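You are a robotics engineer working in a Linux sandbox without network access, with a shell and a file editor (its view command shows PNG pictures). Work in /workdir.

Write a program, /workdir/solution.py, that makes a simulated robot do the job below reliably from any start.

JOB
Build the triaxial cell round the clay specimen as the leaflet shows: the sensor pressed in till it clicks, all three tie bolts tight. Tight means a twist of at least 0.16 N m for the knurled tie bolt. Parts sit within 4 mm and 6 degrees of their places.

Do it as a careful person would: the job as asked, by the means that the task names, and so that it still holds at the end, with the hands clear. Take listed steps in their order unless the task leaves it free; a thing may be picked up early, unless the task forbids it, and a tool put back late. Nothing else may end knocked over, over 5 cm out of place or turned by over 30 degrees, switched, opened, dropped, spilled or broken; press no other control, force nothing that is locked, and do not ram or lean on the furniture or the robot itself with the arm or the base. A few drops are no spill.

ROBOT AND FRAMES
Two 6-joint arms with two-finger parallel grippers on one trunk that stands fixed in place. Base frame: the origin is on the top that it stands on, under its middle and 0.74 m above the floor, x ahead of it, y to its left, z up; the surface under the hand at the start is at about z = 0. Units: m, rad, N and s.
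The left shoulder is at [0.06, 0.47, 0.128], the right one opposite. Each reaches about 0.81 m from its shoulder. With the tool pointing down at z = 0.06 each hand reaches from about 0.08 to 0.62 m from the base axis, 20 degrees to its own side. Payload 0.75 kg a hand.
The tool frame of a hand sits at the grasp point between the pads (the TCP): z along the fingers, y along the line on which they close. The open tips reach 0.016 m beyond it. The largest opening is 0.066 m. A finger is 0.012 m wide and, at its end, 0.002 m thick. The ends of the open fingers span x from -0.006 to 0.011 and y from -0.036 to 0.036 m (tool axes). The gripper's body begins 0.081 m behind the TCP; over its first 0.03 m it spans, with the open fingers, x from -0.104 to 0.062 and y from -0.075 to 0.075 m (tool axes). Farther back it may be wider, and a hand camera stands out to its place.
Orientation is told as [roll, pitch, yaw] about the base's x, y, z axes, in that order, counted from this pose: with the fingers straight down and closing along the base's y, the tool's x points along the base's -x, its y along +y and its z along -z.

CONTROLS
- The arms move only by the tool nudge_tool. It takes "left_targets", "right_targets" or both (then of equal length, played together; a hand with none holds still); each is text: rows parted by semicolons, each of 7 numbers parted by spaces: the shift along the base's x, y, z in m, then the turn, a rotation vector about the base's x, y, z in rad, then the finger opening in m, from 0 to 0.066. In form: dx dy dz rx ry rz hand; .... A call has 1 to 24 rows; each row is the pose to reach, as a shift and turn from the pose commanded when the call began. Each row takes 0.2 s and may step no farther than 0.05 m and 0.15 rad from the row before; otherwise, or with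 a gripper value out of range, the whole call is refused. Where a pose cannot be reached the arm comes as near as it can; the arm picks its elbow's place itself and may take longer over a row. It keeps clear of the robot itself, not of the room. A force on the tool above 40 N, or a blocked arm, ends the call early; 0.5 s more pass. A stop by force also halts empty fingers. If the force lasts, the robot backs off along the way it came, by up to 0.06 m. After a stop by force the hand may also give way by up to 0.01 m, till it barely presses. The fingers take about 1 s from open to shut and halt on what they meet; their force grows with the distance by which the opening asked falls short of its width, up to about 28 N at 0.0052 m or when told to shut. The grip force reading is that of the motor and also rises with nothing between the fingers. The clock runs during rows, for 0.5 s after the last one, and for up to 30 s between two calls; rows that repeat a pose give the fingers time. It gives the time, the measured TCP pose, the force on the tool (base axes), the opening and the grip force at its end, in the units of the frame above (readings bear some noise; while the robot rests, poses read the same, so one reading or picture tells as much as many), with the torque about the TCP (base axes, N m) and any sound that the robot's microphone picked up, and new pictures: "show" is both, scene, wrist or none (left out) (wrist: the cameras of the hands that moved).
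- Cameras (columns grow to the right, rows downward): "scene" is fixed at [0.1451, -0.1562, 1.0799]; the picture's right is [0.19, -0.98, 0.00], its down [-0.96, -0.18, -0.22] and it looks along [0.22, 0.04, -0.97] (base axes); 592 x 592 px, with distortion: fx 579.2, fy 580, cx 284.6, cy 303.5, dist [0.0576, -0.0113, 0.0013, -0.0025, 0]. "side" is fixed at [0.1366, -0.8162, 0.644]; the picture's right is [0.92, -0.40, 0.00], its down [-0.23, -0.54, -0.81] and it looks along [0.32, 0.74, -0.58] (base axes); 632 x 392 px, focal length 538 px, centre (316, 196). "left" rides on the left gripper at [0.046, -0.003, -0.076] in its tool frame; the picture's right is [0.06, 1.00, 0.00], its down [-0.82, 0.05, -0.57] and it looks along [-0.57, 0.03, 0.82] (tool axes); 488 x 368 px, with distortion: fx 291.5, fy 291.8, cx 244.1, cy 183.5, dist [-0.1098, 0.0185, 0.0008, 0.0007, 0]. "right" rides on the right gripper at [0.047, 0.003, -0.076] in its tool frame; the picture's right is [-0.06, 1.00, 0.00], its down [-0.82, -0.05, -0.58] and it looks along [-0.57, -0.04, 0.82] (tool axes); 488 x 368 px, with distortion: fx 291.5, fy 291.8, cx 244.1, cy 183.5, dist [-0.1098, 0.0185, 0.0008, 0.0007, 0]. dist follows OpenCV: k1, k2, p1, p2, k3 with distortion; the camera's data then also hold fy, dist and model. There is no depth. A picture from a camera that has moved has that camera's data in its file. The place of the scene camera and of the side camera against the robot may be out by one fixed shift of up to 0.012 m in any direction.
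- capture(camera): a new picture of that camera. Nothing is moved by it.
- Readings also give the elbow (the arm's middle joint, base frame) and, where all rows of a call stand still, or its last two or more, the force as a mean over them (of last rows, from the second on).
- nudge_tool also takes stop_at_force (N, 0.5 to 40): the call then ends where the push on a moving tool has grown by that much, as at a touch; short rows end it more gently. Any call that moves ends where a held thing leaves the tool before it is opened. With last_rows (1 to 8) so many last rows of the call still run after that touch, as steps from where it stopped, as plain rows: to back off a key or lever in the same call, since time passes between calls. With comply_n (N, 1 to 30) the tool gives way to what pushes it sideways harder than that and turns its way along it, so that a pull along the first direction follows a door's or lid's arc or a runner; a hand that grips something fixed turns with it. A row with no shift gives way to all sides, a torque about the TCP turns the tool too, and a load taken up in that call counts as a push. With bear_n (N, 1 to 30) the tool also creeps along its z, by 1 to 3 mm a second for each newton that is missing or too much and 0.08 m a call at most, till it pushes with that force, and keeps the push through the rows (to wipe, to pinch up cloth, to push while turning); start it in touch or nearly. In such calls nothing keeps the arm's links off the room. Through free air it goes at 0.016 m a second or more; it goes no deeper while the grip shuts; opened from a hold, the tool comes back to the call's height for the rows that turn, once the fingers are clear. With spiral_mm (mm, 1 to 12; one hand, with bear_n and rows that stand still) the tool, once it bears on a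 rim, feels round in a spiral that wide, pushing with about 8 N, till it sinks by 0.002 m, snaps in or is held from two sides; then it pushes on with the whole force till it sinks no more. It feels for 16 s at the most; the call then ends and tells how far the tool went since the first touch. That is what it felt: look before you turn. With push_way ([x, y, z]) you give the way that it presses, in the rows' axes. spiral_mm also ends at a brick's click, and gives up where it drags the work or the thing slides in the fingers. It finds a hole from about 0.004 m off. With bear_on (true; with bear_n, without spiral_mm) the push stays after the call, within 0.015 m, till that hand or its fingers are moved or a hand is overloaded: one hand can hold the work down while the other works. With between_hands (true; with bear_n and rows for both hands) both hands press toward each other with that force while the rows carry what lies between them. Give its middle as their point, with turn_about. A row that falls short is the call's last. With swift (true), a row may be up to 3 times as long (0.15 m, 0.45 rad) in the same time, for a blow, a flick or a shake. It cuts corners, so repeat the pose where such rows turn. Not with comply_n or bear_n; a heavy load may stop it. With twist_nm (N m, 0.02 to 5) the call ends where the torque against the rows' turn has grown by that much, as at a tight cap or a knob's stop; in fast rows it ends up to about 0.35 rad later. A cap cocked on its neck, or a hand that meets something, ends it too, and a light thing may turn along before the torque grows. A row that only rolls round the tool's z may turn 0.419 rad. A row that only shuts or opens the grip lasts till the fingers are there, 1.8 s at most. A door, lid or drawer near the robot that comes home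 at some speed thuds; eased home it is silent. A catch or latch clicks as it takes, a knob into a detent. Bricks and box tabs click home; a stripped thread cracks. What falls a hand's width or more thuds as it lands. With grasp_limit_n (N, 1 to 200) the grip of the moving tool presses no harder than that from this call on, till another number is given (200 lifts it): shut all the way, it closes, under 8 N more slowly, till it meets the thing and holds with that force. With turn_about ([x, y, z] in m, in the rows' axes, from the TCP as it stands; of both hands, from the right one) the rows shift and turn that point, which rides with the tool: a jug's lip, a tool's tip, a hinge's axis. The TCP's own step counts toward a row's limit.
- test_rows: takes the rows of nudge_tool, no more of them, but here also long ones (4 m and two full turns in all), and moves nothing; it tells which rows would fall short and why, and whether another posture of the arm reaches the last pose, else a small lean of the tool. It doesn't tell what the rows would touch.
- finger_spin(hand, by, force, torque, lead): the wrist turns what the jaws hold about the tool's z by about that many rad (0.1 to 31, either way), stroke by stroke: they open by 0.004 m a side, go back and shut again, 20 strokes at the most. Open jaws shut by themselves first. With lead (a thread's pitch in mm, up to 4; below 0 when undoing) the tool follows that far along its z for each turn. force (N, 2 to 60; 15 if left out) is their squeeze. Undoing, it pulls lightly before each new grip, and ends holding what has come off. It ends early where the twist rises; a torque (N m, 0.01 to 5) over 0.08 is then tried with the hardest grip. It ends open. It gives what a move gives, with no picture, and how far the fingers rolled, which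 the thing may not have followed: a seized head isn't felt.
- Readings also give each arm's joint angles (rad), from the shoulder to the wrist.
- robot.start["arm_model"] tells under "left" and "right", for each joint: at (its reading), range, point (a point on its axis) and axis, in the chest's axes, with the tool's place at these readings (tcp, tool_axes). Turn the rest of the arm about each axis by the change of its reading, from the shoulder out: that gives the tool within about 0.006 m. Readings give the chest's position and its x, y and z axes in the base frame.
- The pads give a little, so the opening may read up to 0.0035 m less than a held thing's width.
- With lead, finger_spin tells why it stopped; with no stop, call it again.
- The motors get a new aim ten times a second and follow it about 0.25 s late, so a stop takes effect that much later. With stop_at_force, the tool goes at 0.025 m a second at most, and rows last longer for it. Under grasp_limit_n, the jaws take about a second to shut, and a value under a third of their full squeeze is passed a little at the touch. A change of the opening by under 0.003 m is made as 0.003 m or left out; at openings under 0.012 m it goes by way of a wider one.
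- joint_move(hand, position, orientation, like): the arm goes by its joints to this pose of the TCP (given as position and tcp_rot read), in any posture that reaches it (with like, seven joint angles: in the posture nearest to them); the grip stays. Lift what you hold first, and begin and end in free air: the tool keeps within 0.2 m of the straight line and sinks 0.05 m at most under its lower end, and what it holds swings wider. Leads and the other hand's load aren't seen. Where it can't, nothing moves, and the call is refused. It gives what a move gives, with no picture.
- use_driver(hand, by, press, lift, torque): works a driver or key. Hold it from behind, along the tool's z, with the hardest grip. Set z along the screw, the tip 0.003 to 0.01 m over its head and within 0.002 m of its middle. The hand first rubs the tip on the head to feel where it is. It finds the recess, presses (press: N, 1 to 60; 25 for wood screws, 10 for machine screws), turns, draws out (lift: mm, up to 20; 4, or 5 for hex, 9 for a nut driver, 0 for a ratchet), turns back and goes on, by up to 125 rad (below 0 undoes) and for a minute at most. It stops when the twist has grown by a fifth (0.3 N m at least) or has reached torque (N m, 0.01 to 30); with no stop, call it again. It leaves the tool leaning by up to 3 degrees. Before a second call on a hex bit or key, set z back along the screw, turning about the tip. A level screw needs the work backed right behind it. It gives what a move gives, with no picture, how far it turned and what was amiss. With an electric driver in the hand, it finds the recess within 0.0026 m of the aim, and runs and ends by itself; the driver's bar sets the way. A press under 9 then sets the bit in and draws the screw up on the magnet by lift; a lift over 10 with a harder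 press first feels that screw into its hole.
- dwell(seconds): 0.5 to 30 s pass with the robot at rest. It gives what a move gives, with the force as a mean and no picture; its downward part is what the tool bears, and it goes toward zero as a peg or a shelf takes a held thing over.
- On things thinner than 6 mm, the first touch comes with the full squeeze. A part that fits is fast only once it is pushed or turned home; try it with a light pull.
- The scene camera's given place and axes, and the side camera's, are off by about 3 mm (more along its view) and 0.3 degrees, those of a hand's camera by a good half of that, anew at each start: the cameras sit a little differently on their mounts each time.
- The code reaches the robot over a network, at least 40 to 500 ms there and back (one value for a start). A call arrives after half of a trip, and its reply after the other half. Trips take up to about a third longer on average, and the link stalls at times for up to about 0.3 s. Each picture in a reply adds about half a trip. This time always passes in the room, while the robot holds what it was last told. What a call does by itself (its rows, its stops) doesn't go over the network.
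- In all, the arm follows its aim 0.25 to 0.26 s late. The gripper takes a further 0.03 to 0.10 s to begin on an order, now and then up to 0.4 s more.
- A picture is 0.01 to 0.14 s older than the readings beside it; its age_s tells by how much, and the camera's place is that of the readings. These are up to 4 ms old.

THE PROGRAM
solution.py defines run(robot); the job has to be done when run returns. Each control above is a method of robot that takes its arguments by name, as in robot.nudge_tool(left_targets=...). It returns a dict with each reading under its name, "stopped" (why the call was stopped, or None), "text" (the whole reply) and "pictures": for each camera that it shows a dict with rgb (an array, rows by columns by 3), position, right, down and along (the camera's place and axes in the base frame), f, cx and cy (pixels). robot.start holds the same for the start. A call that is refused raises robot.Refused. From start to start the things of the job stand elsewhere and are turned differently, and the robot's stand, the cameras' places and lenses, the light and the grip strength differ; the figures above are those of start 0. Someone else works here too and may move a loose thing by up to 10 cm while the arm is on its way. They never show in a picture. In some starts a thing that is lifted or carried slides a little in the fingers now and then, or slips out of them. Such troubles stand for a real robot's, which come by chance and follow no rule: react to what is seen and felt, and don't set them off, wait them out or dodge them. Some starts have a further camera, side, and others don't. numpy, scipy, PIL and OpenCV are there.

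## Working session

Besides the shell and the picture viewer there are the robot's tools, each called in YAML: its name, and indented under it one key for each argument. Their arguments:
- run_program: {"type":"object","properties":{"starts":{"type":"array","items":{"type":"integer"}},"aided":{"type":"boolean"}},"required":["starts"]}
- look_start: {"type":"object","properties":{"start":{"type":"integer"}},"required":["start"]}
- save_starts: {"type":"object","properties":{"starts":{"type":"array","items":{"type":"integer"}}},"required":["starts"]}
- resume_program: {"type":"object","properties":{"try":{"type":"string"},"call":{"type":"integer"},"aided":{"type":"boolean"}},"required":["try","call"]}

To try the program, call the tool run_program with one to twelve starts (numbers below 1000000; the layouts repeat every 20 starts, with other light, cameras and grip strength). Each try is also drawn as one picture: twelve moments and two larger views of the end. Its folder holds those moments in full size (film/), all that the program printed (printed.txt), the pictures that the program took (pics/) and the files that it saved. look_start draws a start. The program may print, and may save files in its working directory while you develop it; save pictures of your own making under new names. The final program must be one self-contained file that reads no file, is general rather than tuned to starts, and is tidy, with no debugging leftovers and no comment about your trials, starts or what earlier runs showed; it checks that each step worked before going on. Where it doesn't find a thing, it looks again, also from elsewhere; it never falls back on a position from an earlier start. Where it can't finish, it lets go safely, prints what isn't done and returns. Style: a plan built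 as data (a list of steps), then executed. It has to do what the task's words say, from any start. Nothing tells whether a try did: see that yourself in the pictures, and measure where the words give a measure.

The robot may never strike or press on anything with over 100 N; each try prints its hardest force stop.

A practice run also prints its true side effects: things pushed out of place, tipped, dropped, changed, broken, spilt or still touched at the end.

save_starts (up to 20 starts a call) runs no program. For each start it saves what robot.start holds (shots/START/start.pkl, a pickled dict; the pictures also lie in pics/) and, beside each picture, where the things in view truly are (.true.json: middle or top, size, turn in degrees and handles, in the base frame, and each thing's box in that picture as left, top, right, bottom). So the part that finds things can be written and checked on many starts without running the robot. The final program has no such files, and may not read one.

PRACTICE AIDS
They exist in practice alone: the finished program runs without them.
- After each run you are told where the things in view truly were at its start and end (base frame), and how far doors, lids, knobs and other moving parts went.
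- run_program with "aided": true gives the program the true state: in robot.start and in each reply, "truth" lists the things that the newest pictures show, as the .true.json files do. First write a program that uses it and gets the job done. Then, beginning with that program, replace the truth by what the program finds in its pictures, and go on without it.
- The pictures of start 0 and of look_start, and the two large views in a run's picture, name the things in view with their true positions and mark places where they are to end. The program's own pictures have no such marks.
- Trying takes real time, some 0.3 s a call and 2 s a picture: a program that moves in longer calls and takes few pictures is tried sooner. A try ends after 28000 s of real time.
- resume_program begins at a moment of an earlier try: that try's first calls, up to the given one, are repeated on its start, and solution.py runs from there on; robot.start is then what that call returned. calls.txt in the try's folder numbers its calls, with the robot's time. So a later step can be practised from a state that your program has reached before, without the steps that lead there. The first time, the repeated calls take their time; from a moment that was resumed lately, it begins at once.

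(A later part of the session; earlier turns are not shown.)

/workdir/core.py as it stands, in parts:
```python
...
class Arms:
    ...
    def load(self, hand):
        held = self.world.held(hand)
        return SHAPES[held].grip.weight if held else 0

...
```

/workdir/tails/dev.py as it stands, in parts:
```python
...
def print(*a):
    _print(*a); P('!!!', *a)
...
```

```bash
cd /workdir && python3 - <<'E'
from PIL import Image, ImageDraw
import glob,os
d='runs/035_start702/pics/'
names=['248_left','250_left','253_left','257_left','264_scene','266_left','267_scene','269_left','271_left']
ims=[Image.open(d+n+'.png').convert('RGB') for n in names]
W=Image.new('RGB',(3*488,3*400))
for i,(n,im) in enumerate(zip(names,ims)):
    if 'scene' in n: im=im.crop((60,20,548,420))
    ImageDraw.Draw(im).text((4,4),n,fill='red')
    W.paste(im,((i%3)*488,(i//3)*400))
W.save('v/a.png')
E
cat src/e_eyes.py; sed -n 1,60p src/d_world.py
```

```text
# ---------------------------------------------------------------- following and finding the parts

TABLE_LOW, TABLE_HIGH = np.array([-0.06, -0.62]), np.array([0.78, 0.58])
SCENERY = ('rack', 'leaflet')
FAINT = ('tube', 'ram')
LEEWAY = scatter(spread(1.0, 8))
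# How a part moves between the pads: from one look to the next, when it is lifted or pressed, and when it slides.
CREEP = spread([0.2, 0.05, 0.2], [1, 1.5, 1])
GIVE = spread([0.3, 0.15, 0.3], [8, 12, 8])
SLIDE = spread([4, 0, 4], [0, 70, 0])
SHOVE = spread([0.6, 0.6, 0], [0, 0, 8])


def table_grid(step, low=TABLE_LOW, high=TABLE_HIGH):
    x, y = np.meshgrid(*(np.arange(first, last, step) for first, last in zip(low, high)))
    return np.c_[x.ravel(), y.ravel(), np.zeros(x.size)]


def lying_frame(shape):
    """A turned part at rest on its side, with its axis along x."""
    ends = np.array([(height, part.radius) for part in shape.drums for height in (part.low, part.high)])
    middle = (ends[:, 0].min() + ends[:, 0].max()) / 2
    slopes = np.linspace(-0.12, 0.12, 49)[:, None]
    heights = (ends[:, 1] * np.cos(slopes) - (ends[:, 0] - middle) * np.sin(slopes)).max(1)
    return rigid(turn(Y, np.pi / 2 - slopes[heights.argmin(), 0]), heights.min() * Z) @ shift(-middle * Z)


def resting_frames(shape, lying):
    """The ways in which a shape may rest, each with its first spot over the origin."""
    rest = lying_frame(shape) if lying else np.eye(4)
    rest = shift(-carry(rest, shape.spots[0].point)[0] * (X + Y)) @ rest
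    sector = 2 * np.pi / (1 if lying else shape.symmetry or 360)
    return rigid(turn(Z, np.arange(0, sector - 1e-3, np.radians(10 if lying else 4)))) @ rest


def resting_spread(pose, millimetres, milliradians, tipping=1.0):
    """The doubt in a resting part's pose, in its own axes: along the table and about the vertical, little else."""
    upward = np.abs(pose[2, :3])
    return spread(millimetres * (1 - upward ** 2) + 0.15, milliradians * upward ** 2 + tipping)


def is_surprise(fit, guess, cov):
    """Whether a fit lies farther from a guess than the doubt in both explains."""
    pull = fit.weight @ log6(inv(guess) @ fit.frame) + fit.pull
    weight = fit.weight + inv(LEEWAY) / 100
    return pull @ np.linalg.solve(weight + weight @ cov @ weight, pull) > 30


class Eyes:
    """Takes pictures and puts what they show into the filter."""

    def __init__(self, world, arms):
        self.world, self.arms = world, arms
        self.table_colour, self.missed = {}, Counter()

    def view(self, camera):
        world, view = self.world, View(camera, self.arms.picture(camera))
        view.angles = world.angles.get(camera)
        inward = inv(world.camera(camera))
        for hand in HANDS:
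            links = robot_links(hand, world.tool(hand), world.opening[hand], np.arange(16, -72, -4))
            for centres, radii in links[:2] if hand == camera else links:
                view.block_out(carry(inward, centres), radii, 6 if hand == camera else 3)
        grid = table_grid(0.012, (0.05, -0.55), (0.55, 0.45))
        rays = carry(inward, grid)
        rays = rays[view.shows(rays) & (norm(rays, axis=1) < 2.2 * world.camera(camera)[2, 3])]
        rays = rays[~self.screens(view).hide(rays, np.zeros(3), 8 * MM)]
        if len(rays) > 40:
            self.table_colour[camera] = np.median(view.at(view.colours, view.project(rays)), axis=0)
        view.table = self.table_colour.setdefault(camera, np.median(view.colours, axis=(0, 1)))
        return view

    def screens(self, view, but=None):
        inward = inv(self.world.camera(view.camera))
        return Solids([(FIXTURES, inward)] + [(shape, inward @ self.world.pose(name))
                                              for name, shape in self.world.shape.items() if name != but])

    def take_in(self, view, name, fit):
        def miss_and_slope():
            frame, slope = self.world.seen_from(view.camera, name)
            return log6(inv(frame) @ fit.frame), slope
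        self.world.update(miss_and_slope, fit.weight, fit.pull)

    def best_fit(self, view, name, guess, cov):
        """Fits a part near a guess. The camera of the hand that holds it also looks whether it has slid."""
        world = self.world
        fitter = Fitter(view, world.shape[name], self.screens(view, name))
        fit = fitter.fit(guess, cov + LEEWAY)
        if fit and fit.support < 0.7 and world.holder[name] == view.camera:
            slid = fitter.fit(guess, cov + LEEWAY + scatter(SLIDE, world.pads(name)))
            if slid and slid.count > 40 and slid.support > max(fit.support + 0.2, 0.62):
                return slid
        return fit

    def track(self, view, name):
        """Refines a part from a picture. Says True if it is there, False if it is not, None if it cannot be told."""
        world, holder = self.world, self.world.holder[name]
        guess, slope = world.seen_from(view.camera, name)
        cov = slope @ world.cov @ slope.T
        fit = view.resolves(guess[:3, 3]) and self.best_fit(view, name, guess, cov)
        if not fit:
            return None
        if fit.support < (0.4 if world.shape[name] is FALLEN_RAM else 0.5 if fit.colour > 0.15 or holder else 0.7):
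            return False
        if fit.colour < 0.15 and fit.count < 60 and not (holder in HANDS and fit.support > 0.8):
            return None
        if is_surprise(fit, guess, cov):
            if fit.support < (0.8 if name in FAINT else 0.62) or fit.count < 30 or holder == 'base':
                return False
            if holder:
                moved = GIVE + SLIDE * (holder == view.camera)
                if is_surprise(fit, guess, cov + scatter(moved, world.pads(name))):
                    return False
                world.loosen(name, moved, world.pads(name))
            elif name == 'base' and view.camera in HANDS:
                world.loosen((view.camera, 'slack'), 2 * SLACK)
                world.loosen(name, SHOVE)
            else:
                world.loosen(name, np.abs(log6(inv(guess) @ fit.frame)))
        self.take_in(view, name, fit)
        return True

    def check_slots(self, view):
        """The rim of the head plate fits however it is turned, so its slots are searched for by themselves."""
        world = self.world
        angle = Fitter(view, HEAD, self.screens(view, 'head')).better_turn(world.seen_from(view.camera, 'head')[0])
        if angle:
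            world.value['head'] = world.value['head'] @ rigid(turn(Z, angle))
            world.loosen('head', spread(0, [0, 0, 15]))
            self.track(view, 'head')

    def look(self, camera):
        """A picture, and for each known part whether it was seen in its place."""
        view = self.view(camera)
        known = [name for name in SHAPES if name in self.world.shape and name not in SCENERY]
        view.seen = {name: self.track(view, name) for name in known}
        for name, seen in view.seen.items():
            self.missed[name] = 0 if seen else self.missed[name] + (seen is False)
        riders = [seen for name, seen in view.seen.items() if self.world.holder[name] == 'base']
        if riders.count(True) > riders.count(False) + 1:
            self.missed['base'] = 0        # glare may hide the base, but what stands on it tells that it is there
        if view.seen.get('head') and camera in HANDS:
            self.check_slots(view)
        return view

    def free_cells(self, name, cells):
        """Those places on the table or the rack's plate where a loose part could rest."""
        world = self.world
        if 'leaflet' in world.shape and name != 'leaflet':
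            x, y, _ = carry(inv(world.pose('leaflet')), cells).T
            cells = cells[(y < -0.005) | (np.abs(x) > 0.215 + 0.2 * y)]
        if 'rack' in world.shape:
            on_rack = Solids([(RACK, world.pose('rack'))]).distance(cells + 4 * MM * Z) < 6 * MM
            cells = np.vstack([cells, cells[on_rack] + RACK_TOP * MM * Z])
        return cells[world.solids([name]).distance(cells + 12 * MM * Z, 0.02) > 6 * MM]

    def likely_poses(self, view, name, lying, near=None, most=15):
        """The resting poses at which the spots of a part best have their colours."""
        shape, inward = guise(name, lying), inv(self.world.camera(view.camera))
        rests, step = resting_frames(shape, lying), 3 * MM
        if name == 'leaflet':
            rests, step = rests[rests[:, 0, 1] > 0.5], 9 * MM       # it is large, and it faces the robot
        offsets = carry(rests, np.array([spot.point for spot in shape.spots]))
        cells = table_grid(step) if near is None else table_grid(step, near[:2] - 0.14, near[:2] + 0.14)
        cells = self.free_cells(name, cells)
        points = carry(inward, cells + offsets[0, 0])
        first = view.likeness(shape.spots[0].colour, view.project(points)) * view.shows(points) * view.resolves(points)
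        likely, kept = np.flatnonzero(first > 0.25), []
        for batch in np.array_split(likely, len(likely) * len(rests) // 100000 + 1):
            cell, rest = np.repeat(batch, len(rests)), np.tile(np.arange(len(rests)), len(batch))
            lost = 1 - first[cell]
            for k, spot in enumerate(shape.spots[1:], 1):
                points = carry(inward, cells[cell] + offsets[rest, k])
                lost = lost + np.where(view.shows(points), 1 - view.likeness(spot.colour, view.project(points)), 0.5)
                keep = lost < 0.55 * k + 1
                cell, rest, lost = cell[keep], rest[keep], lost[keep]
            keep = np.argsort(lost)[:5000]
            kept.append((cell[keep], rest[keep], lost[keep]))
        cell, rest, lost = map(np.concatenate, zip(*kept))
        poses = []
        while len(cell) and len(poses) < most:
            best = lost.argmin()
            poses.append((1 - lost[best] / len(shape.spots), shift(cells[cell[best]]) @ rests[rest[best]]))
            keep = norm(cells[cell] - cells[cell[best]], axis=1) > 4 * step
            cell, rest, lost = cell[keep], rest[keep], lost[keep]
        return poses

    def recall(self, views):
        """Goes through pictures, setting the arm back in the filter to where it was for each."""
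        now = dict(self.world.angles)
        for view in views:
            if view.camera in HANDS:
                self.world.note_angles(view.camera, view.angles)
            yield view
        for hand in HANDS:
            self.world.note_angles(hand, now[hand])

    def evidence(self, view, name, pose):
        """How much a picture speaks for a part resting about there, or against it; and the pose that fits."""
        eye = self.world.camera(view.camera)
        doubt = resting_spread(pose, 9 if name == 'leaflet' else 3, 50) + spread(3 * eye[2, 3], 3)
        fitter = Fitter(view, guise(name, is_lying(pose)), self.screens(view, name))
        fit = fitter.fit(inv(eye) @ pose, np.diag(doubt ** 2))
        if fit is None or not view.resolves(fit.frame[:3, 3]):
            return 0, pose
        foot = carry(eye @ fit.frame @ inv(pose), pose[:3, 3])[0]
        foot = eye[:3, 3] + (foot - eye[:3, 3]) * (pose[2, 3] - eye[2, 3]) / (foot[2] - eye[2, 3])
        return (fit.support * np.sqrt(fit.colour) - 0.45) * min(1, fit.count / 25), rigid(pose[:3, :3], foot)

    def find(self, name, views, ways, hints=()):
        """Looks for a part, upright or lying as the ways allow, and enters it anew if the pictures agree on a place."""
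        candidates, poses, near = [], [], hints[0][:3, 3] if hints else None
        for view in self.recall(views):
            guesses = [guess for lying in ways for guess in self.likely_poses(view, name, lying, near)]
            for likeness, pose in guesses + [(1, hint) for hint in hints]:
                evidence, pose = self.evidence(view, name, pose)
                candidates.append((likeness * (evidence + 0.45), pose))
        for _, pose in sorted(candidates, key=lambda candidate: -candidate[0]):
            if len(poses) < 12 and all(norm((pose - other)[:3, 3]) > 7 * MM for other in poses):
                poses.append(pose)
        sums = np.sum([[self.evidence(view, name, pose)[0] for pose in poses] for view in self.recall(views)], axis=0)
        if not poses or sums.max() < 0.1:
            return False
        pose = poses[sums.argmax()]
        turning = 100 if SHAPES[name].symmetry or is_lying(pose) else 0
        doubt = resting_spread(pose, 12 if len(views) == 1 else 4, turning)
        self.world.add(name, guise(name, is_lying(pose)), pose, doubt)
        self.missed[name] = 0
        return any([self.track(view, name) for view in self.recall(views)]) or self.world.forget(name)


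# ---------------------------------------------------------------- the filter

SLACK = spread(0.6, 2.0)
PAD = 10 * MM       # from the tool's origin to the middle of the pads


class World:
    """What is known of the parts and of the robot's errors: named blocks of six numbers, filtered."""

    def __init__(self, start):
        self.value, self.block, self.cov = {}, {}, np.zeros((0, 0))
        self.shape, self.holder = {}, {}
        self.angles, self.opening, self.lens_as_read = {}, {}, {}
        for hand in HANDS:
            tool = read_tool(start, hand)
            self.lens_as_read[hand] = inv(tool) @ read_camera(start['pictures'][hand])
            self.angles[hand] = read_angles(start, hand, [tool])
            self.opening[hand] = start[f'{hand}_opening']
            self.put((hand, 'mount'), shift(SHOULDER[hand]), spread(6, 6))
            self.put((hand, 'joints'), np.zeros(6), np.array([12, 10, 10, 40, 30, 45]) / 1000)
            self.put((hand, 'slack'), np.eye(4), SLACK)
            self.put((hand, 'lens'), self.lens_as_read[hand], spread(1.5, 4))
        self.put('scene', read_camera(start['pictures']['scene']), spread(7, 5))

    def put(self, name, value, sigma):
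        """Starts a block afresh."""
        if name not in self.block:
            self.block[name] = slice(len(self.cov), len(self.cov) + 6)
            self.cov = np.pad(self.cov, (0, 6))
        self.value[name] = value
        self.cov[self.block[name]] = self.cov[:, self.block[name]] = 0
        self.loosen(name, sigma)

    def loosen(self, name, sigma, axes=np.eye(4)):
        self.cov[self.block[name], self.block[name]] += scatter(sigma, axes)

    def add(self, name, shape, pose, sigma, holder=None):
        self.shape[name], self.holder[name] = shape, holder
        self.put(name, pose, sigma)

    def forget(self, name):
        self.shape.pop(name, None)
        self.holder[name] = None

    def note_angles(self, hand, angles):
        """Takes in a reading; the farther the arm has gone, the more of its slack is new."""
        kept = np.exp(-norm(angles - self.angles[hand]) / 0.4) * 0.93
        name = hand, 'slack'
        self.value[name] = exp6(kept * log6(self.value[name]))
        self.cov[self.block[name]] *= kept
        self.cov[:, self.block[name]] *= kept
        self.loosen(name, SLACK * np.sqrt(1 - kept ** 2))
        self.angles[hand] = angles

    def chain(self, name, parent=None):
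        """The frame of a block on top of its parent, and its motion for each number of the state."""
        frame, slope = parent or (np.eye(4), np.zeros((6, len(self.cov))))
        frame, slope = frame @ self.value[name], slope.copy()
```

View /workdir/v/a.png

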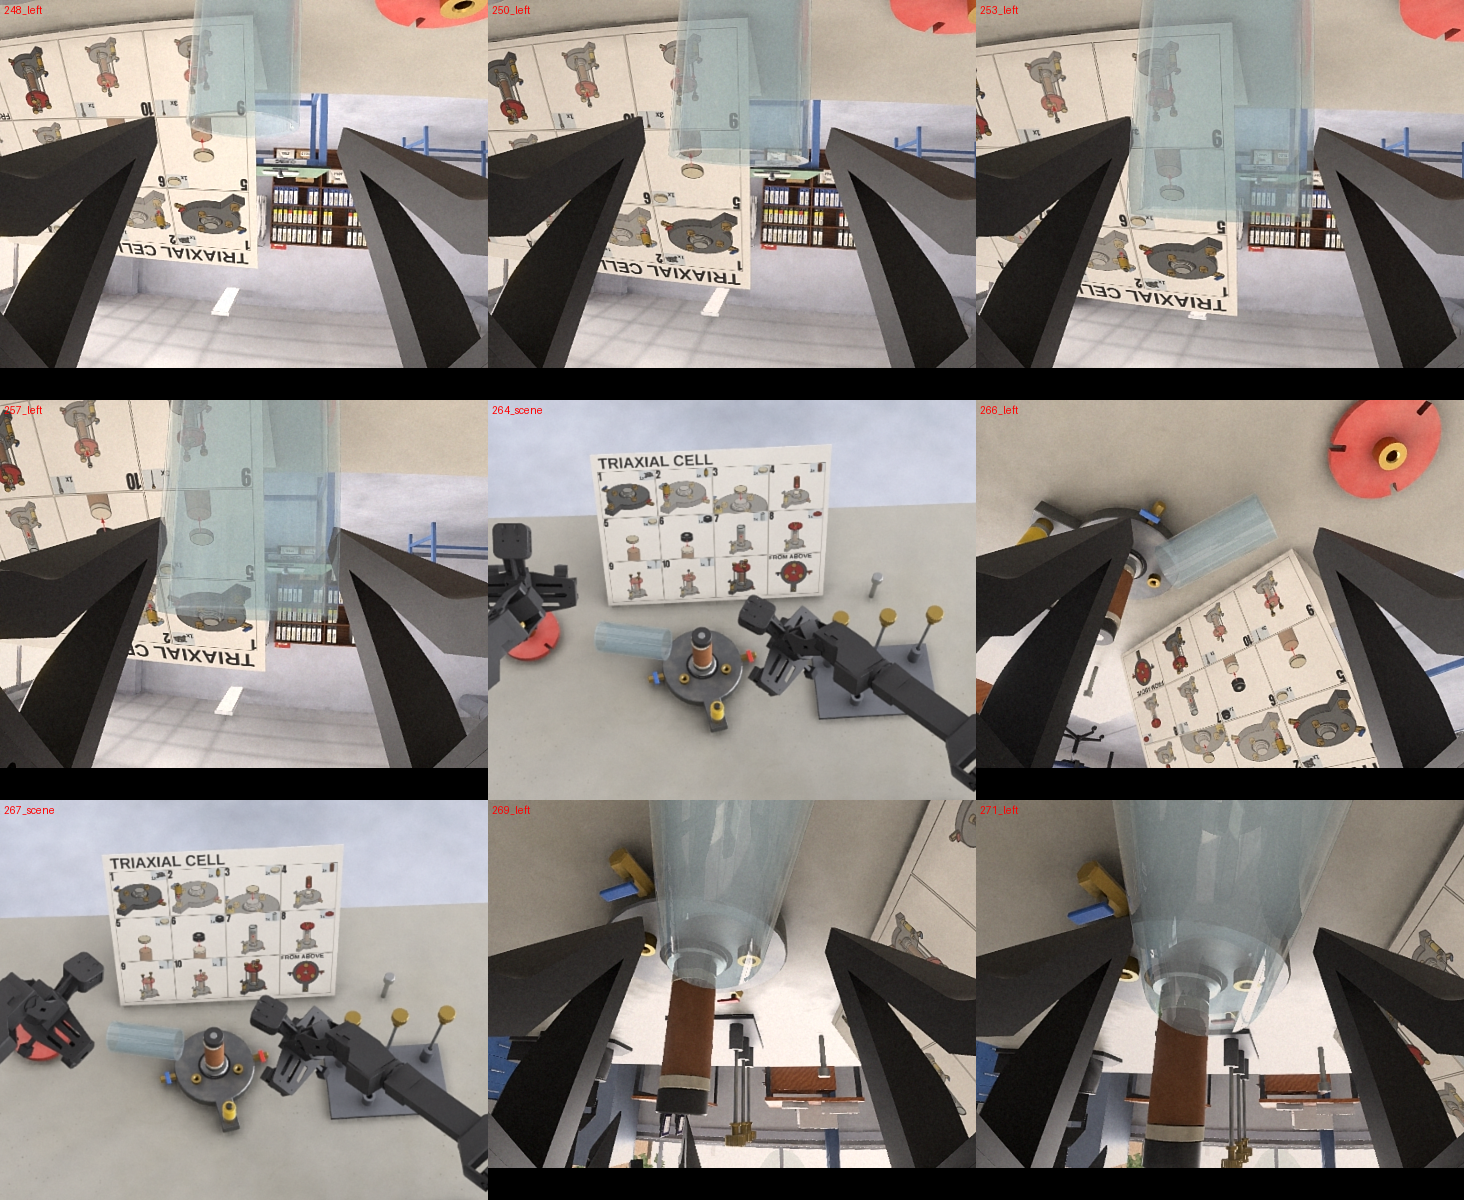

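```bash
cd /workdir && sed -n 60,151p src/d_world.py; grep -n "def is_lying" -A3 src/*.py; python3 - <<'E'
import re
L=open('/workdir/runs/035_start704/calls.txt').read().splitlines()
print(len(L))
E
ls runs/035_start704/pics | grep png | sed -n 45,125p | tr '\n' ' '; cat runs/035_start704/pics/$(ls runs/035_start704/pics | grep json | sed -n 60p)
```

```text
        frame, slope = frame @ self.value[name], slope.copy()
        slope[:, self.block[name]] += adjoint(frame)
        return frame, slope

    def chain_tool(self, hand):
        mount, slope = self.chain((hand, 'mount'))
        tool, motions = forward(self.angles[hand] + self.value[hand, 'joints'])
        slope[:, self.block[hand, 'joints']] = adjoint(mount) @ motions
        return self.chain((hand, 'slack'), (mount @ tool, slope))

    def chain_camera(self, camera):
        return self.chain((camera, 'lens'), self.chain_tool(camera)) if camera in HANDS else self.chain(camera)

    def chain_holder(self, holder):
        return holder and (self.chain_tool(holder) if holder in HANDS else self.chain_part(holder))

    def chain_part(self, name):
        return self.chain(name, self.chain_holder(self.holder[name]))

    def tool(self, hand):
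        return self.chain_tool(hand)[0]

    def camera(self, camera):
        return self.chain_camera(camera)[0]

    def pose(self, name):
        return self.chain_part(name)[0]

    def held(self, hand):
        return next((name for name, holder in self.holder.items() if holder == hand), None)

    def in_hand(self, name):
        return self.holder[name] in HANDS

    def pads(self, name):
        """The middle of the pads in the frame of the part that they hold."""
        return inv(self.value[name]) @ shift(PAD * Z)

    def solids(self, but=()):
        """The fixtures and the parts that are not in a hand."""
        return Solids([(FIXTURES, np.eye(4))] + [(shape, self.pose(name)) for name, shape in self.shape.items()
                                                 if name not in but and not self.in_hand(name)])

    def angles_for(self, hand, tools):
        """The joint readings at which the tool truly has these frames."""
        nominal = inv(self.value[hand, 'mount']) @ tools @ inv(self.value[hand, 'slack'])
        return inverse(nominal) - self.value[hand, 'joints']

    def tools_at(self, hand, readings):
        nominal = np.array([forward(angles + self.value[hand, 'joints'])[0] for angles in readings])
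        return self.value[hand, 'mount'] @ nominal @ self.value[hand, 'slack']

    def seen_from(self, camera, name):
        """A part's frame in a camera's, and its motion in its own axes for each number of the state."""
        (eye, eye_slope), (pose, slope) = self.chain_camera(camera), self.chain_part(name)
        return inv(eye) @ pose, adjoint(inv(pose)) @ (slope - eye_slope)

    def hand_over(self, name, holder):
        """From now on the part rides with this hand or this other part, or with nothing."""
        pose, slope = self.chain_part(name)
        parent, parent_slope = self.chain_holder(holder) or (np.eye(4), 0)
        change = np.eye(len(self.cov))
        change[self.block[name]] = adjoint(inv(pose)) @ (slope - parent_slope)
        self.cov = change @ self.cov @ change.T
        self.value[name], self.holder[name] = inv(parent) @ pose, holder

    def grasp(self, name, hand):
        """The fingers have shut on a part: its axis now lies midway between them."""
        self.hand_over(name, hand)
        self.shape[name] = SHAPES[name]
        self.loosen(name, spread([1, 1, 0.4], [12, 12, 8]))
        points = self.shape[name].grip.height * Z + [[0, 0, 0], [0, 0, 0.03]]

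        def miss_and_slope():
            across = self.value[name][1, :3]
            slope = np.zeros((2, len(self.cov)))
            slope[:, self.block[name]] = np.c_[[across] * 2, np.cross(points, across)]
            return -carry(self.value[name], points)[:, 1], slope
        self.update(miss_and_slope, np.diag(np.array([0.25, 0.6]) ** -2) / MM ** 2)

    def update(self, miss_and_slope, weight, pull=0):
        """An iterated Kalman update. The function gives what the state misses a measurement by, and its slope."""
        before, step = dict(self.value), np.zeros(len(self.cov))
        for _ in range(2):
            miss, slope = miss_and_slope()
            gain = self.cov @ slope.T @ inv(weight @ slope @ self.cov @ slope.T + np.eye(len(miss)))
            step = gain @ (weight @ (miss + slope @ step) + pull)
            for name, value in before.items():
                part = step[self.block[name]]
                self.value[name] = value + part if value.ndim == 1 else value @ exp6(part)
        self.cov -= gain @ weight @ slope @ self.cov
        self.cov = (self.cov + self.cov.T) / 2
src/a_geometry.py:90:def is_lying(frame):
src/a_geometry.py-91-    return frame[2, 2] < 0.7
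src/a_geometry.py-92-
src/a_geometry.py-93-
991
1013_right.png 1018_right.png 1021_right.png 1022_left.png 1024_right.png 1025_left.png 1029_right.png 1030_left.png 1033_right.png 1034_left.png 1039_right.png 1040_left.png 1043_right.png 1044_left.png 105_right.png 107_right.png 110_right.png 113_right.png 118_right.png 119_left.png 121_right.png 122_left.png 127_right.png 128_left.png 130_right.png 131_left.png 135_right.png 136_left.png 138_right.png 139_left.png 143_right.png 144_left.png 145_scene.png 147_left.png 149_left.png 153_left.png 158_left.png 162_left.png 163_right.png 165_left.png 166_right.png 168_left.png 169_right.png 171_left.png 172_right.png 176_left.png 177_right.png 178_scene.png 183_right.png 184_scene.png 186_right.png 188_right.png 190_right.png 195_right.png 199_right.png 200_left.png 202_right.png 203_left.png 207_right.png 208_left.png 210_right.png 211_left.png 214_right.png 215_left.png 216_scene.png 218_right.png 220_right.png 225_right.png 229_right.png 233_right.png 234_left.png 236_right.png 237_left.png 239_right.png 240_left.png 242_right.png 243_left.png 247_right.png 248_left.png 249_scene.png 252_right.png {"position": [0.0649, -0.0217, 0.115], "right": [-0.4293, 0.9019, 0.0472], "down": [0.7556, 0.33, 0.5658], "along": [0.4948, 0.2786, -0.8232], "f": 291.5, "cx": 244.1, "cy": 183.5, "fy": 291.8, "dist": [-0.1098, 0.0185, 0.0008, 0.0007, 0], "model": "radial", "age_s": 0.039}
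```

```bash
cd /workdir && cat build.py mk; ls tails; cat t41.py; cat rp.py | head -60
```

```text
"""build.py [dev-tail.py]: joins src/* into solution.py"""
import sys,glob
src=''.join(open(f).read() for f in sorted(glob.glob('/workdir/src/[a-z]_*.py')))
open('/workdir/core.py','w').write(src)
for f in sys.argv[1:]: src+='\n\n'+open(f).read()
open('/workdir/solution.py','w').write(src)
compile(src,'solution.py','exec')
#!/bin/bash
# ./mk "dict(...)" [tail]
echo "CFG = ${1:-dict()}" > tails/cfg.py; python3 build.py tails/log.py tails/cfg.py tails/dev.py $2
cfg.py
dev.py
log.py
stiff.py
sweep.py
x.py
import re,glob,sys,numpy as np,collections
np.set_printoptions(precision=1,suppress=True,linewidth=200)
R=collections.defaultdict(list)
for f in sorted(x for p in sys.argv[1:] for x in glob.glob(f'runs/{p}_*/dev.txt')):
    for blk in open(f).read().split('STEP ')[1:]:
        head=blk.split('call')[0].split()
        if head[1]!='stack' or 'LOWER' not in blk: continue
        t=blk.split('LOWER')[-1];pre,_,post=t.partition(' grip ')
        o=[np.array(x.split(),float) for x in re.findall(r'offset [\w ]+ \[(.*?)\]',pre)];p=[np.array(x.split(),float) for x in re.findall(r'offset [\w ]+ \[(.*?)\]',post)]
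        if not o or not p: continue
        low=[x for x in o if x[2]<5.5]
        if not low: continue
        R[head[2]].append((f[5:17],low,p[0]))
for k,v in R.items():
    print(k,len(v),'landings',collections.Counter(len(x[1]) for x in v))
    print(' first z pct',np.percentile([x[1][0][2] for x in v],[5,25,50,75,90,97]),'release z',np.percentile([x[1][-1][2] for x in v],[5,50,90,100]),'after z',np.percentile([x[2][2] for x in v],[0,5,50,95,100]))
    d=np.array([[x[1][-1][2]-x[2][2],np.linalg.norm(x[2][:2]-x[1][-1][:2]),np.linalg.norm(x[2][:2])] for x in v])
    for lo,hi in((-9,.3),(.3,.8),(.8,1.3),(1.3,9)):
        m=(d[:,0]>=lo)&(d[:,0]<hi)
        if m.any(): print('   fall',lo,hi,m.sum(),'shift at release mean %.2f max %.2f final mean %.2f max %.2f'%(d[m,1].mean(),d[m,1].max(),d[m,2].mean(),d[m,2].max()))
    for x in v:
        if len(x[1])>2: print('   ',x[0],*x[1],'->',x[2])
"""replay a logged run through the current code as long as the kinds of calls agree"""
from dv import *
class Done(Exception): pass
class Rob:
    class Refused(Exception): pass
    def __init__(s,run):
        s.L=load(run);s.k=0;s.start=s.L[0][3];s.n=0
    def __getattr__(s,name):
        def call(**kw):
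            s.k+=1
            while s.k<len(s.L) and s.L[s.k][1]=='dwell' and name!='dwell': s.k+=1
            if s.k>=len(s.L): raise Done('end')
            s.n,nm,k0,r=s.L[s.k]
            if nm!=name or k0.get('camera')!=kw.get('camera'): raise Done(f'diverged at {s.n}: {nm} vs {name}')
            if nm=='capture': p=r['pictures'][kw['camera']];return {'pictures':{kw['camera']:dict(p,rgb=cv2.imread(p['file'])[...,::-1])}}
            return r
        return call
if __name__=='__main__':
    import sys
    run=sys.argv[1];rob=Rob(run);job=Job(rob);TP=true_poses(truth(int(run.split('t')[-1])%20))
    f=Eyes.find
    def find(self,name,views,*a):
        r=f(self,name,views,*a);w=self.world
        print(rob.n,'find',name,len(views),(w.pose(name)[:3,3]*1000,err(name,w.pose(name),TP)) if r else 'MISS',flush=True);return r
    Eyes.find=find
    try: job.survey()
    except (Done,Trouble) as e: print(e)
```

```bash
cd /workdir && python3 - <<'E'
from PIL import Image, ImageDraw
import json,numpy as np
d='runs/035_start704/pics/'
names=['143_right','144_left','162_left','163_right','168_left','169_right','171_left','172_right','176_left','177_right','183_right','186_right','188_right','190_right','195_right','199_right','200_left','207_right','208_left','210_right','211_left','214_right','215_left','248_left']
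W=Image.new('RGB',(6*260,4*260))
for i,n in enumerate(names):
    im=Image.open(d+n+'.png').convert('RGB');c=json.load(open(d+n+'.json'))
    p=np.array([.3595,-.1,.055])-c['position'];z=p@c['along']
    u=c['cx']+c['f']*(p@c['right'])/z;v=c['cy']+c['f']*(p@c['down'])/z
    r=c['f']*0.055/abs(z)
    im=im.crop((int(u-r),int(v-r),int(u+r),int(v+r))).resize((260,260),Image.BICUBIC)
    ImageDraw.Draw(im).text((4,4),n,fill='red')
    W.paste(im,((i%6)*260,(i//6)*260))
W.save('v/a.png')
E
cat tails/dev.py; cat tails/log.py
```

```text
import os as _os, traceback as _tb, sys as _sys
np.set_printoptions(precision=1, suppress=True, linewidth=200)
_OUT = open('dev.txt', 'w')
def P(*a):
    _print(*a, file=_OUT, flush=True)
_print = print
def print(*a):
    _print(*a); P('!!!', *a)
def lean(frame): return np.arccos(np.clip(frame[2, 2], -1, 1))
def _wrap(cls, name, after=None, before=None):
    f = getattr(cls, name)
    def g(self, *a, **k):
        if before: before(self, *a, **k)
        r = f(self, *a, **k)
        if after: after(self, r, *a, **k)
        return r
    setattr(cls, name, g)
_LOOKS = []
def _look(self, view, camera):
    n = self.arms.robot.n
    _LOOKS.append((n, camera, dict(view.seen), {k: self.world.seen_from(camera, k)[0] for k in self.world.shape}, _pk.dumps(self._before)))
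    bad = [k for k, s in view.seen.items() if s is False]
    P(f'  {n} look {camera} ok:', ''.join(k[0] + k[-1] + ' ' for k, s in view.seen.items() if s), 'BAD' * bool(bad), *bad)
_v = Eyes.view
def _view(self, camera):
    v = _v(self, camera); self._before = dict(self.world.__dict__, shape=list(self.world.shape), value=dict(self.world.value), cov=self.world.cov.astype(np.float32), angles=dict(self.world.angles), holder=dict(self.world.holder)); return v
Eyes.view = _view
_wrap(Eyes, 'look', _look)
def _follow(self, r, hand, tools, free=True, **k):
    tools = self.world.tools_at(hand, tools)
    d = (self.world.tool(hand) - tools[-1])[:3, 3] * 1000
    P(f'  {self.robot.n} move {hand[0]} {len(tools)} rows t={self.reply["time_s"]:.0f} miss', d, *(['tz %.2f' % self.reply[hand + '_wrist_torque'][2]] if k.get('free') is False or not free else []), r or '', *[l for l in self.reply['text'].split('\n') if 'heard' in l])
_wrap(Arms, 'drive', _follow)
_wrap(Arms, 'grip', lambda self, r, hand, opening, **k: P(f'  {self.robot.n} grip {hand[0]} {opening*1000:.0f} ->', self.reply[hand + '_opening'] * 1000, self.reply[hand + '_gripper_force'], r or ''))
_wrap(Arms, 'circle', before=lambda self, hand, axis, grasp, angle, *a, **k: P('     circle %.2f' % angle, k.get('twist_nm', '')))
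def _see(self, r, name, cameras):
    st = self._step; pose = self.world.pose(name)
    P('     offset', name, self.misses(name, self.seat(st))[0] * 1000, 'lean %.1f' % np.degrees(lean(pose)), '' if r else 'UNSEEN')
_wrap(Job, 'see', _see)
_wrap(Job, 'reach_for', before=lambda self, name, choice: P('TAKE', name, choice.hand, 'cost %.1f o%.0f' % (choice.cost, choice.opening * 1000), np.degrees(to_polar(choice.hand, self.world.pose(name) @ choice.grasp)[3:5])))
_wrap(Job, 'take', lambda self, r, step, choice: P('     in hand vs plan', log6(choice.grasp @ self.world.value[step.part]) * 1000))
_wrap(Planner, 'choose_for_turning', lambda self, r, *a: P('     ARC %.2f' % r[1]))
_wrap(Job, 'lower', before=lambda self, *a, **k: P('     LOWER'))
_wrap(Job, 'find_again', lambda self, r, name, *a: P('     FOUND', name, self.world.pose(name)[:3, 3] * 1000, 'lean %.0f' % np.degrees(lean(self.world.pose(name)))), lambda self, name, *a: print('find again', name, self.arms.robot.n))
def _save(job, robot, k):
    _pk.dump((k, {**job.world.__dict__, 'shape': list(job.world.shape)}, {a: b for a, b in job.arms.__dict__.items() if a not in ('robot', 'world', 'reply')},
              {a: b for a, b in job.eyes.__dict__.items() if a not in ('arms', 'world', '_before')}, {a: b for a, b in job.__dict__.items() if a not in ('arms', 'world', 'eyes', 'planner', 'works', '_step')}), open(f'state_{robot.n}.pkl', 'wb'))
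def _restore(robot, path):
    k, w, a, e, j = _pk.load(open(path, 'rb'))
    class _R: start = robot.start
    _W = World.__init__; World.__init__ = lambda s, start: s.__dict__.update(w, shape={n: SHAPES[n] for n in w['shape']})
    job = Job(robot); World.__init__ = _W
    job.arms.__dict__.update(a); job.eyes.__dict__.update(e); job.__dict__.update(j)
    robot.n = int(path.split('_')[-1][:-4])
    return job, k
def _lay(job, st):
    name, w, pl = st.part, job.world, job.planner
    job.check_table(); pose = w.pose(name); rng = np.random.default_rng(job.arms.robot.n)
    places = table_grid(0.03, (0.15, -0.42), (0.52, 0.4)); room = w.solids([name]).distance(places + 0.02 * Z, 0.15)
    score = np.minimum(room, 0.12) - 0.15 * norm(places - pose[:3, 3], axis=1)
    for place in places[np.argsort(-score)[:40:2]]:
        for heading in rng.permutation(12) * 0.52:
            spot = rigid(turn(Z, heading), place) @ lying_frame(SHAPES[name])
            if w.solids([name]).distance(carry(spot, skin(SHAPES[name]))).min() < 0.025: continue
            for yaw in rng.permutation(6) * 0.52:
                turned = pose @ rigid(turn(Z, yaw))
                choice = pl.choose(name, turned, pl.endings(name, turned, spot, [LIFT * Z]))
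                if choice.cost < 9:
                    w.value[name] = w.value[name] @ rigid(turn(Z, yaw)); print('LAY', name, place * 1000, 'heading %.0f' % np.degrees(heading))
                    try:
                        job.take(st, choice)
                        cameras = job.bring(name, lambda: spot, TABLE_APPROACH)
                        job.arms.line(job.busy, job.tool_for(name, shift(1 * MM * Z) @ spot), 0.005, free=False)
                        job.let_go(name)
                    except Trouble as t:
                        print('LAY trouble', t)
                        if job.busy: job.let_go(name)
                    near = shift(place + [0.03, -0.02, 0.0]); job.origin[name] = near; w.value[name] = near
                    try: job.find_again(name)
                    except Trouble as t: print('LAY', t)
                    return
    print('LAY impossible', name)
def run(robot):
    robot = Logged(robot); cfg = CFG; calls = []
    try:
        if 'state' in cfg:
            job, first = _restore(robot, '/workdir/runs/' + cfg['state'])
        else:
            job, first = Job(robot), 0
            job.survey()
        for k, st in list(enumerate(plan()))[first:cfg.get('last', 99)]:
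            job.arms.call('dwell', seconds=0.5); _save(job, robot, k); job._step = st
            P('STEP', k, st.work, st.part, 'call', robot.n, 'cpu %.0f' % _time.process_time(), 'mem', __import__('resource').getrusage(0).ru_maxrss // 1024); calls.append(robot.n)
            if cfg.get('lay'):
                if st.work == 'tighten': continue
                group = cfg['lay'][int(abs(robot.start['left_position'][1]) * 1e4) % len(cfg['lay'])]
                if st.part in group: _lay(job, st)
            if not job.carry_out(st):
                print('GAVE UP', st.work, st.part); break
        for hand in HANDS: job.park(hand)
        job.arms.call('dwell', seconds=0.5); _save(job, robot, k + 1)
        P('END', {n: (inv(job.world.pose('base')) @ job.world.pose(n))[:3, 3] * 1000 for n in job.world.shape if job.world.holder[n]})
    except Exception:
        print(_tb.format_exc()[-600:])
    finally:
        _print('calls', *calls, robot.n)
        robot.dump(); _pk.dump(_LOOKS, open('looks.pkl', 'wb'))
import pickle as _pk, time as _time
class Logged:
    def __init__(s, robot, n0=0):
        s.robot, s.start, s.Refused, s.log, s.n = robot, robot.start, robot.Refused, [], n0
        s.log.append((n0, 'start', {}, s.strip(robot.start)))
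    def strip(s, r):
        r = dict(r); r['pictures'] = {c: {k: v for k, v in p.items() if k != 'rgb'} for c, p in r.get('pictures', {}).items()}
        return r
    def __getattr__(s, name):
        def call(**kw):
            s.n += 1
            r = getattr(s.robot, name)(**kw)
            s.log.append((s.n, name, kw, s.strip(r)))
            if r.get('time_s', 0) > CFG.get('cap', 3300): raise RuntimeError('TIME CAP')
            return r
        return call
    def dump(s):
        _pk.dump(s.log, open('log.pkl', 'wb'))
```

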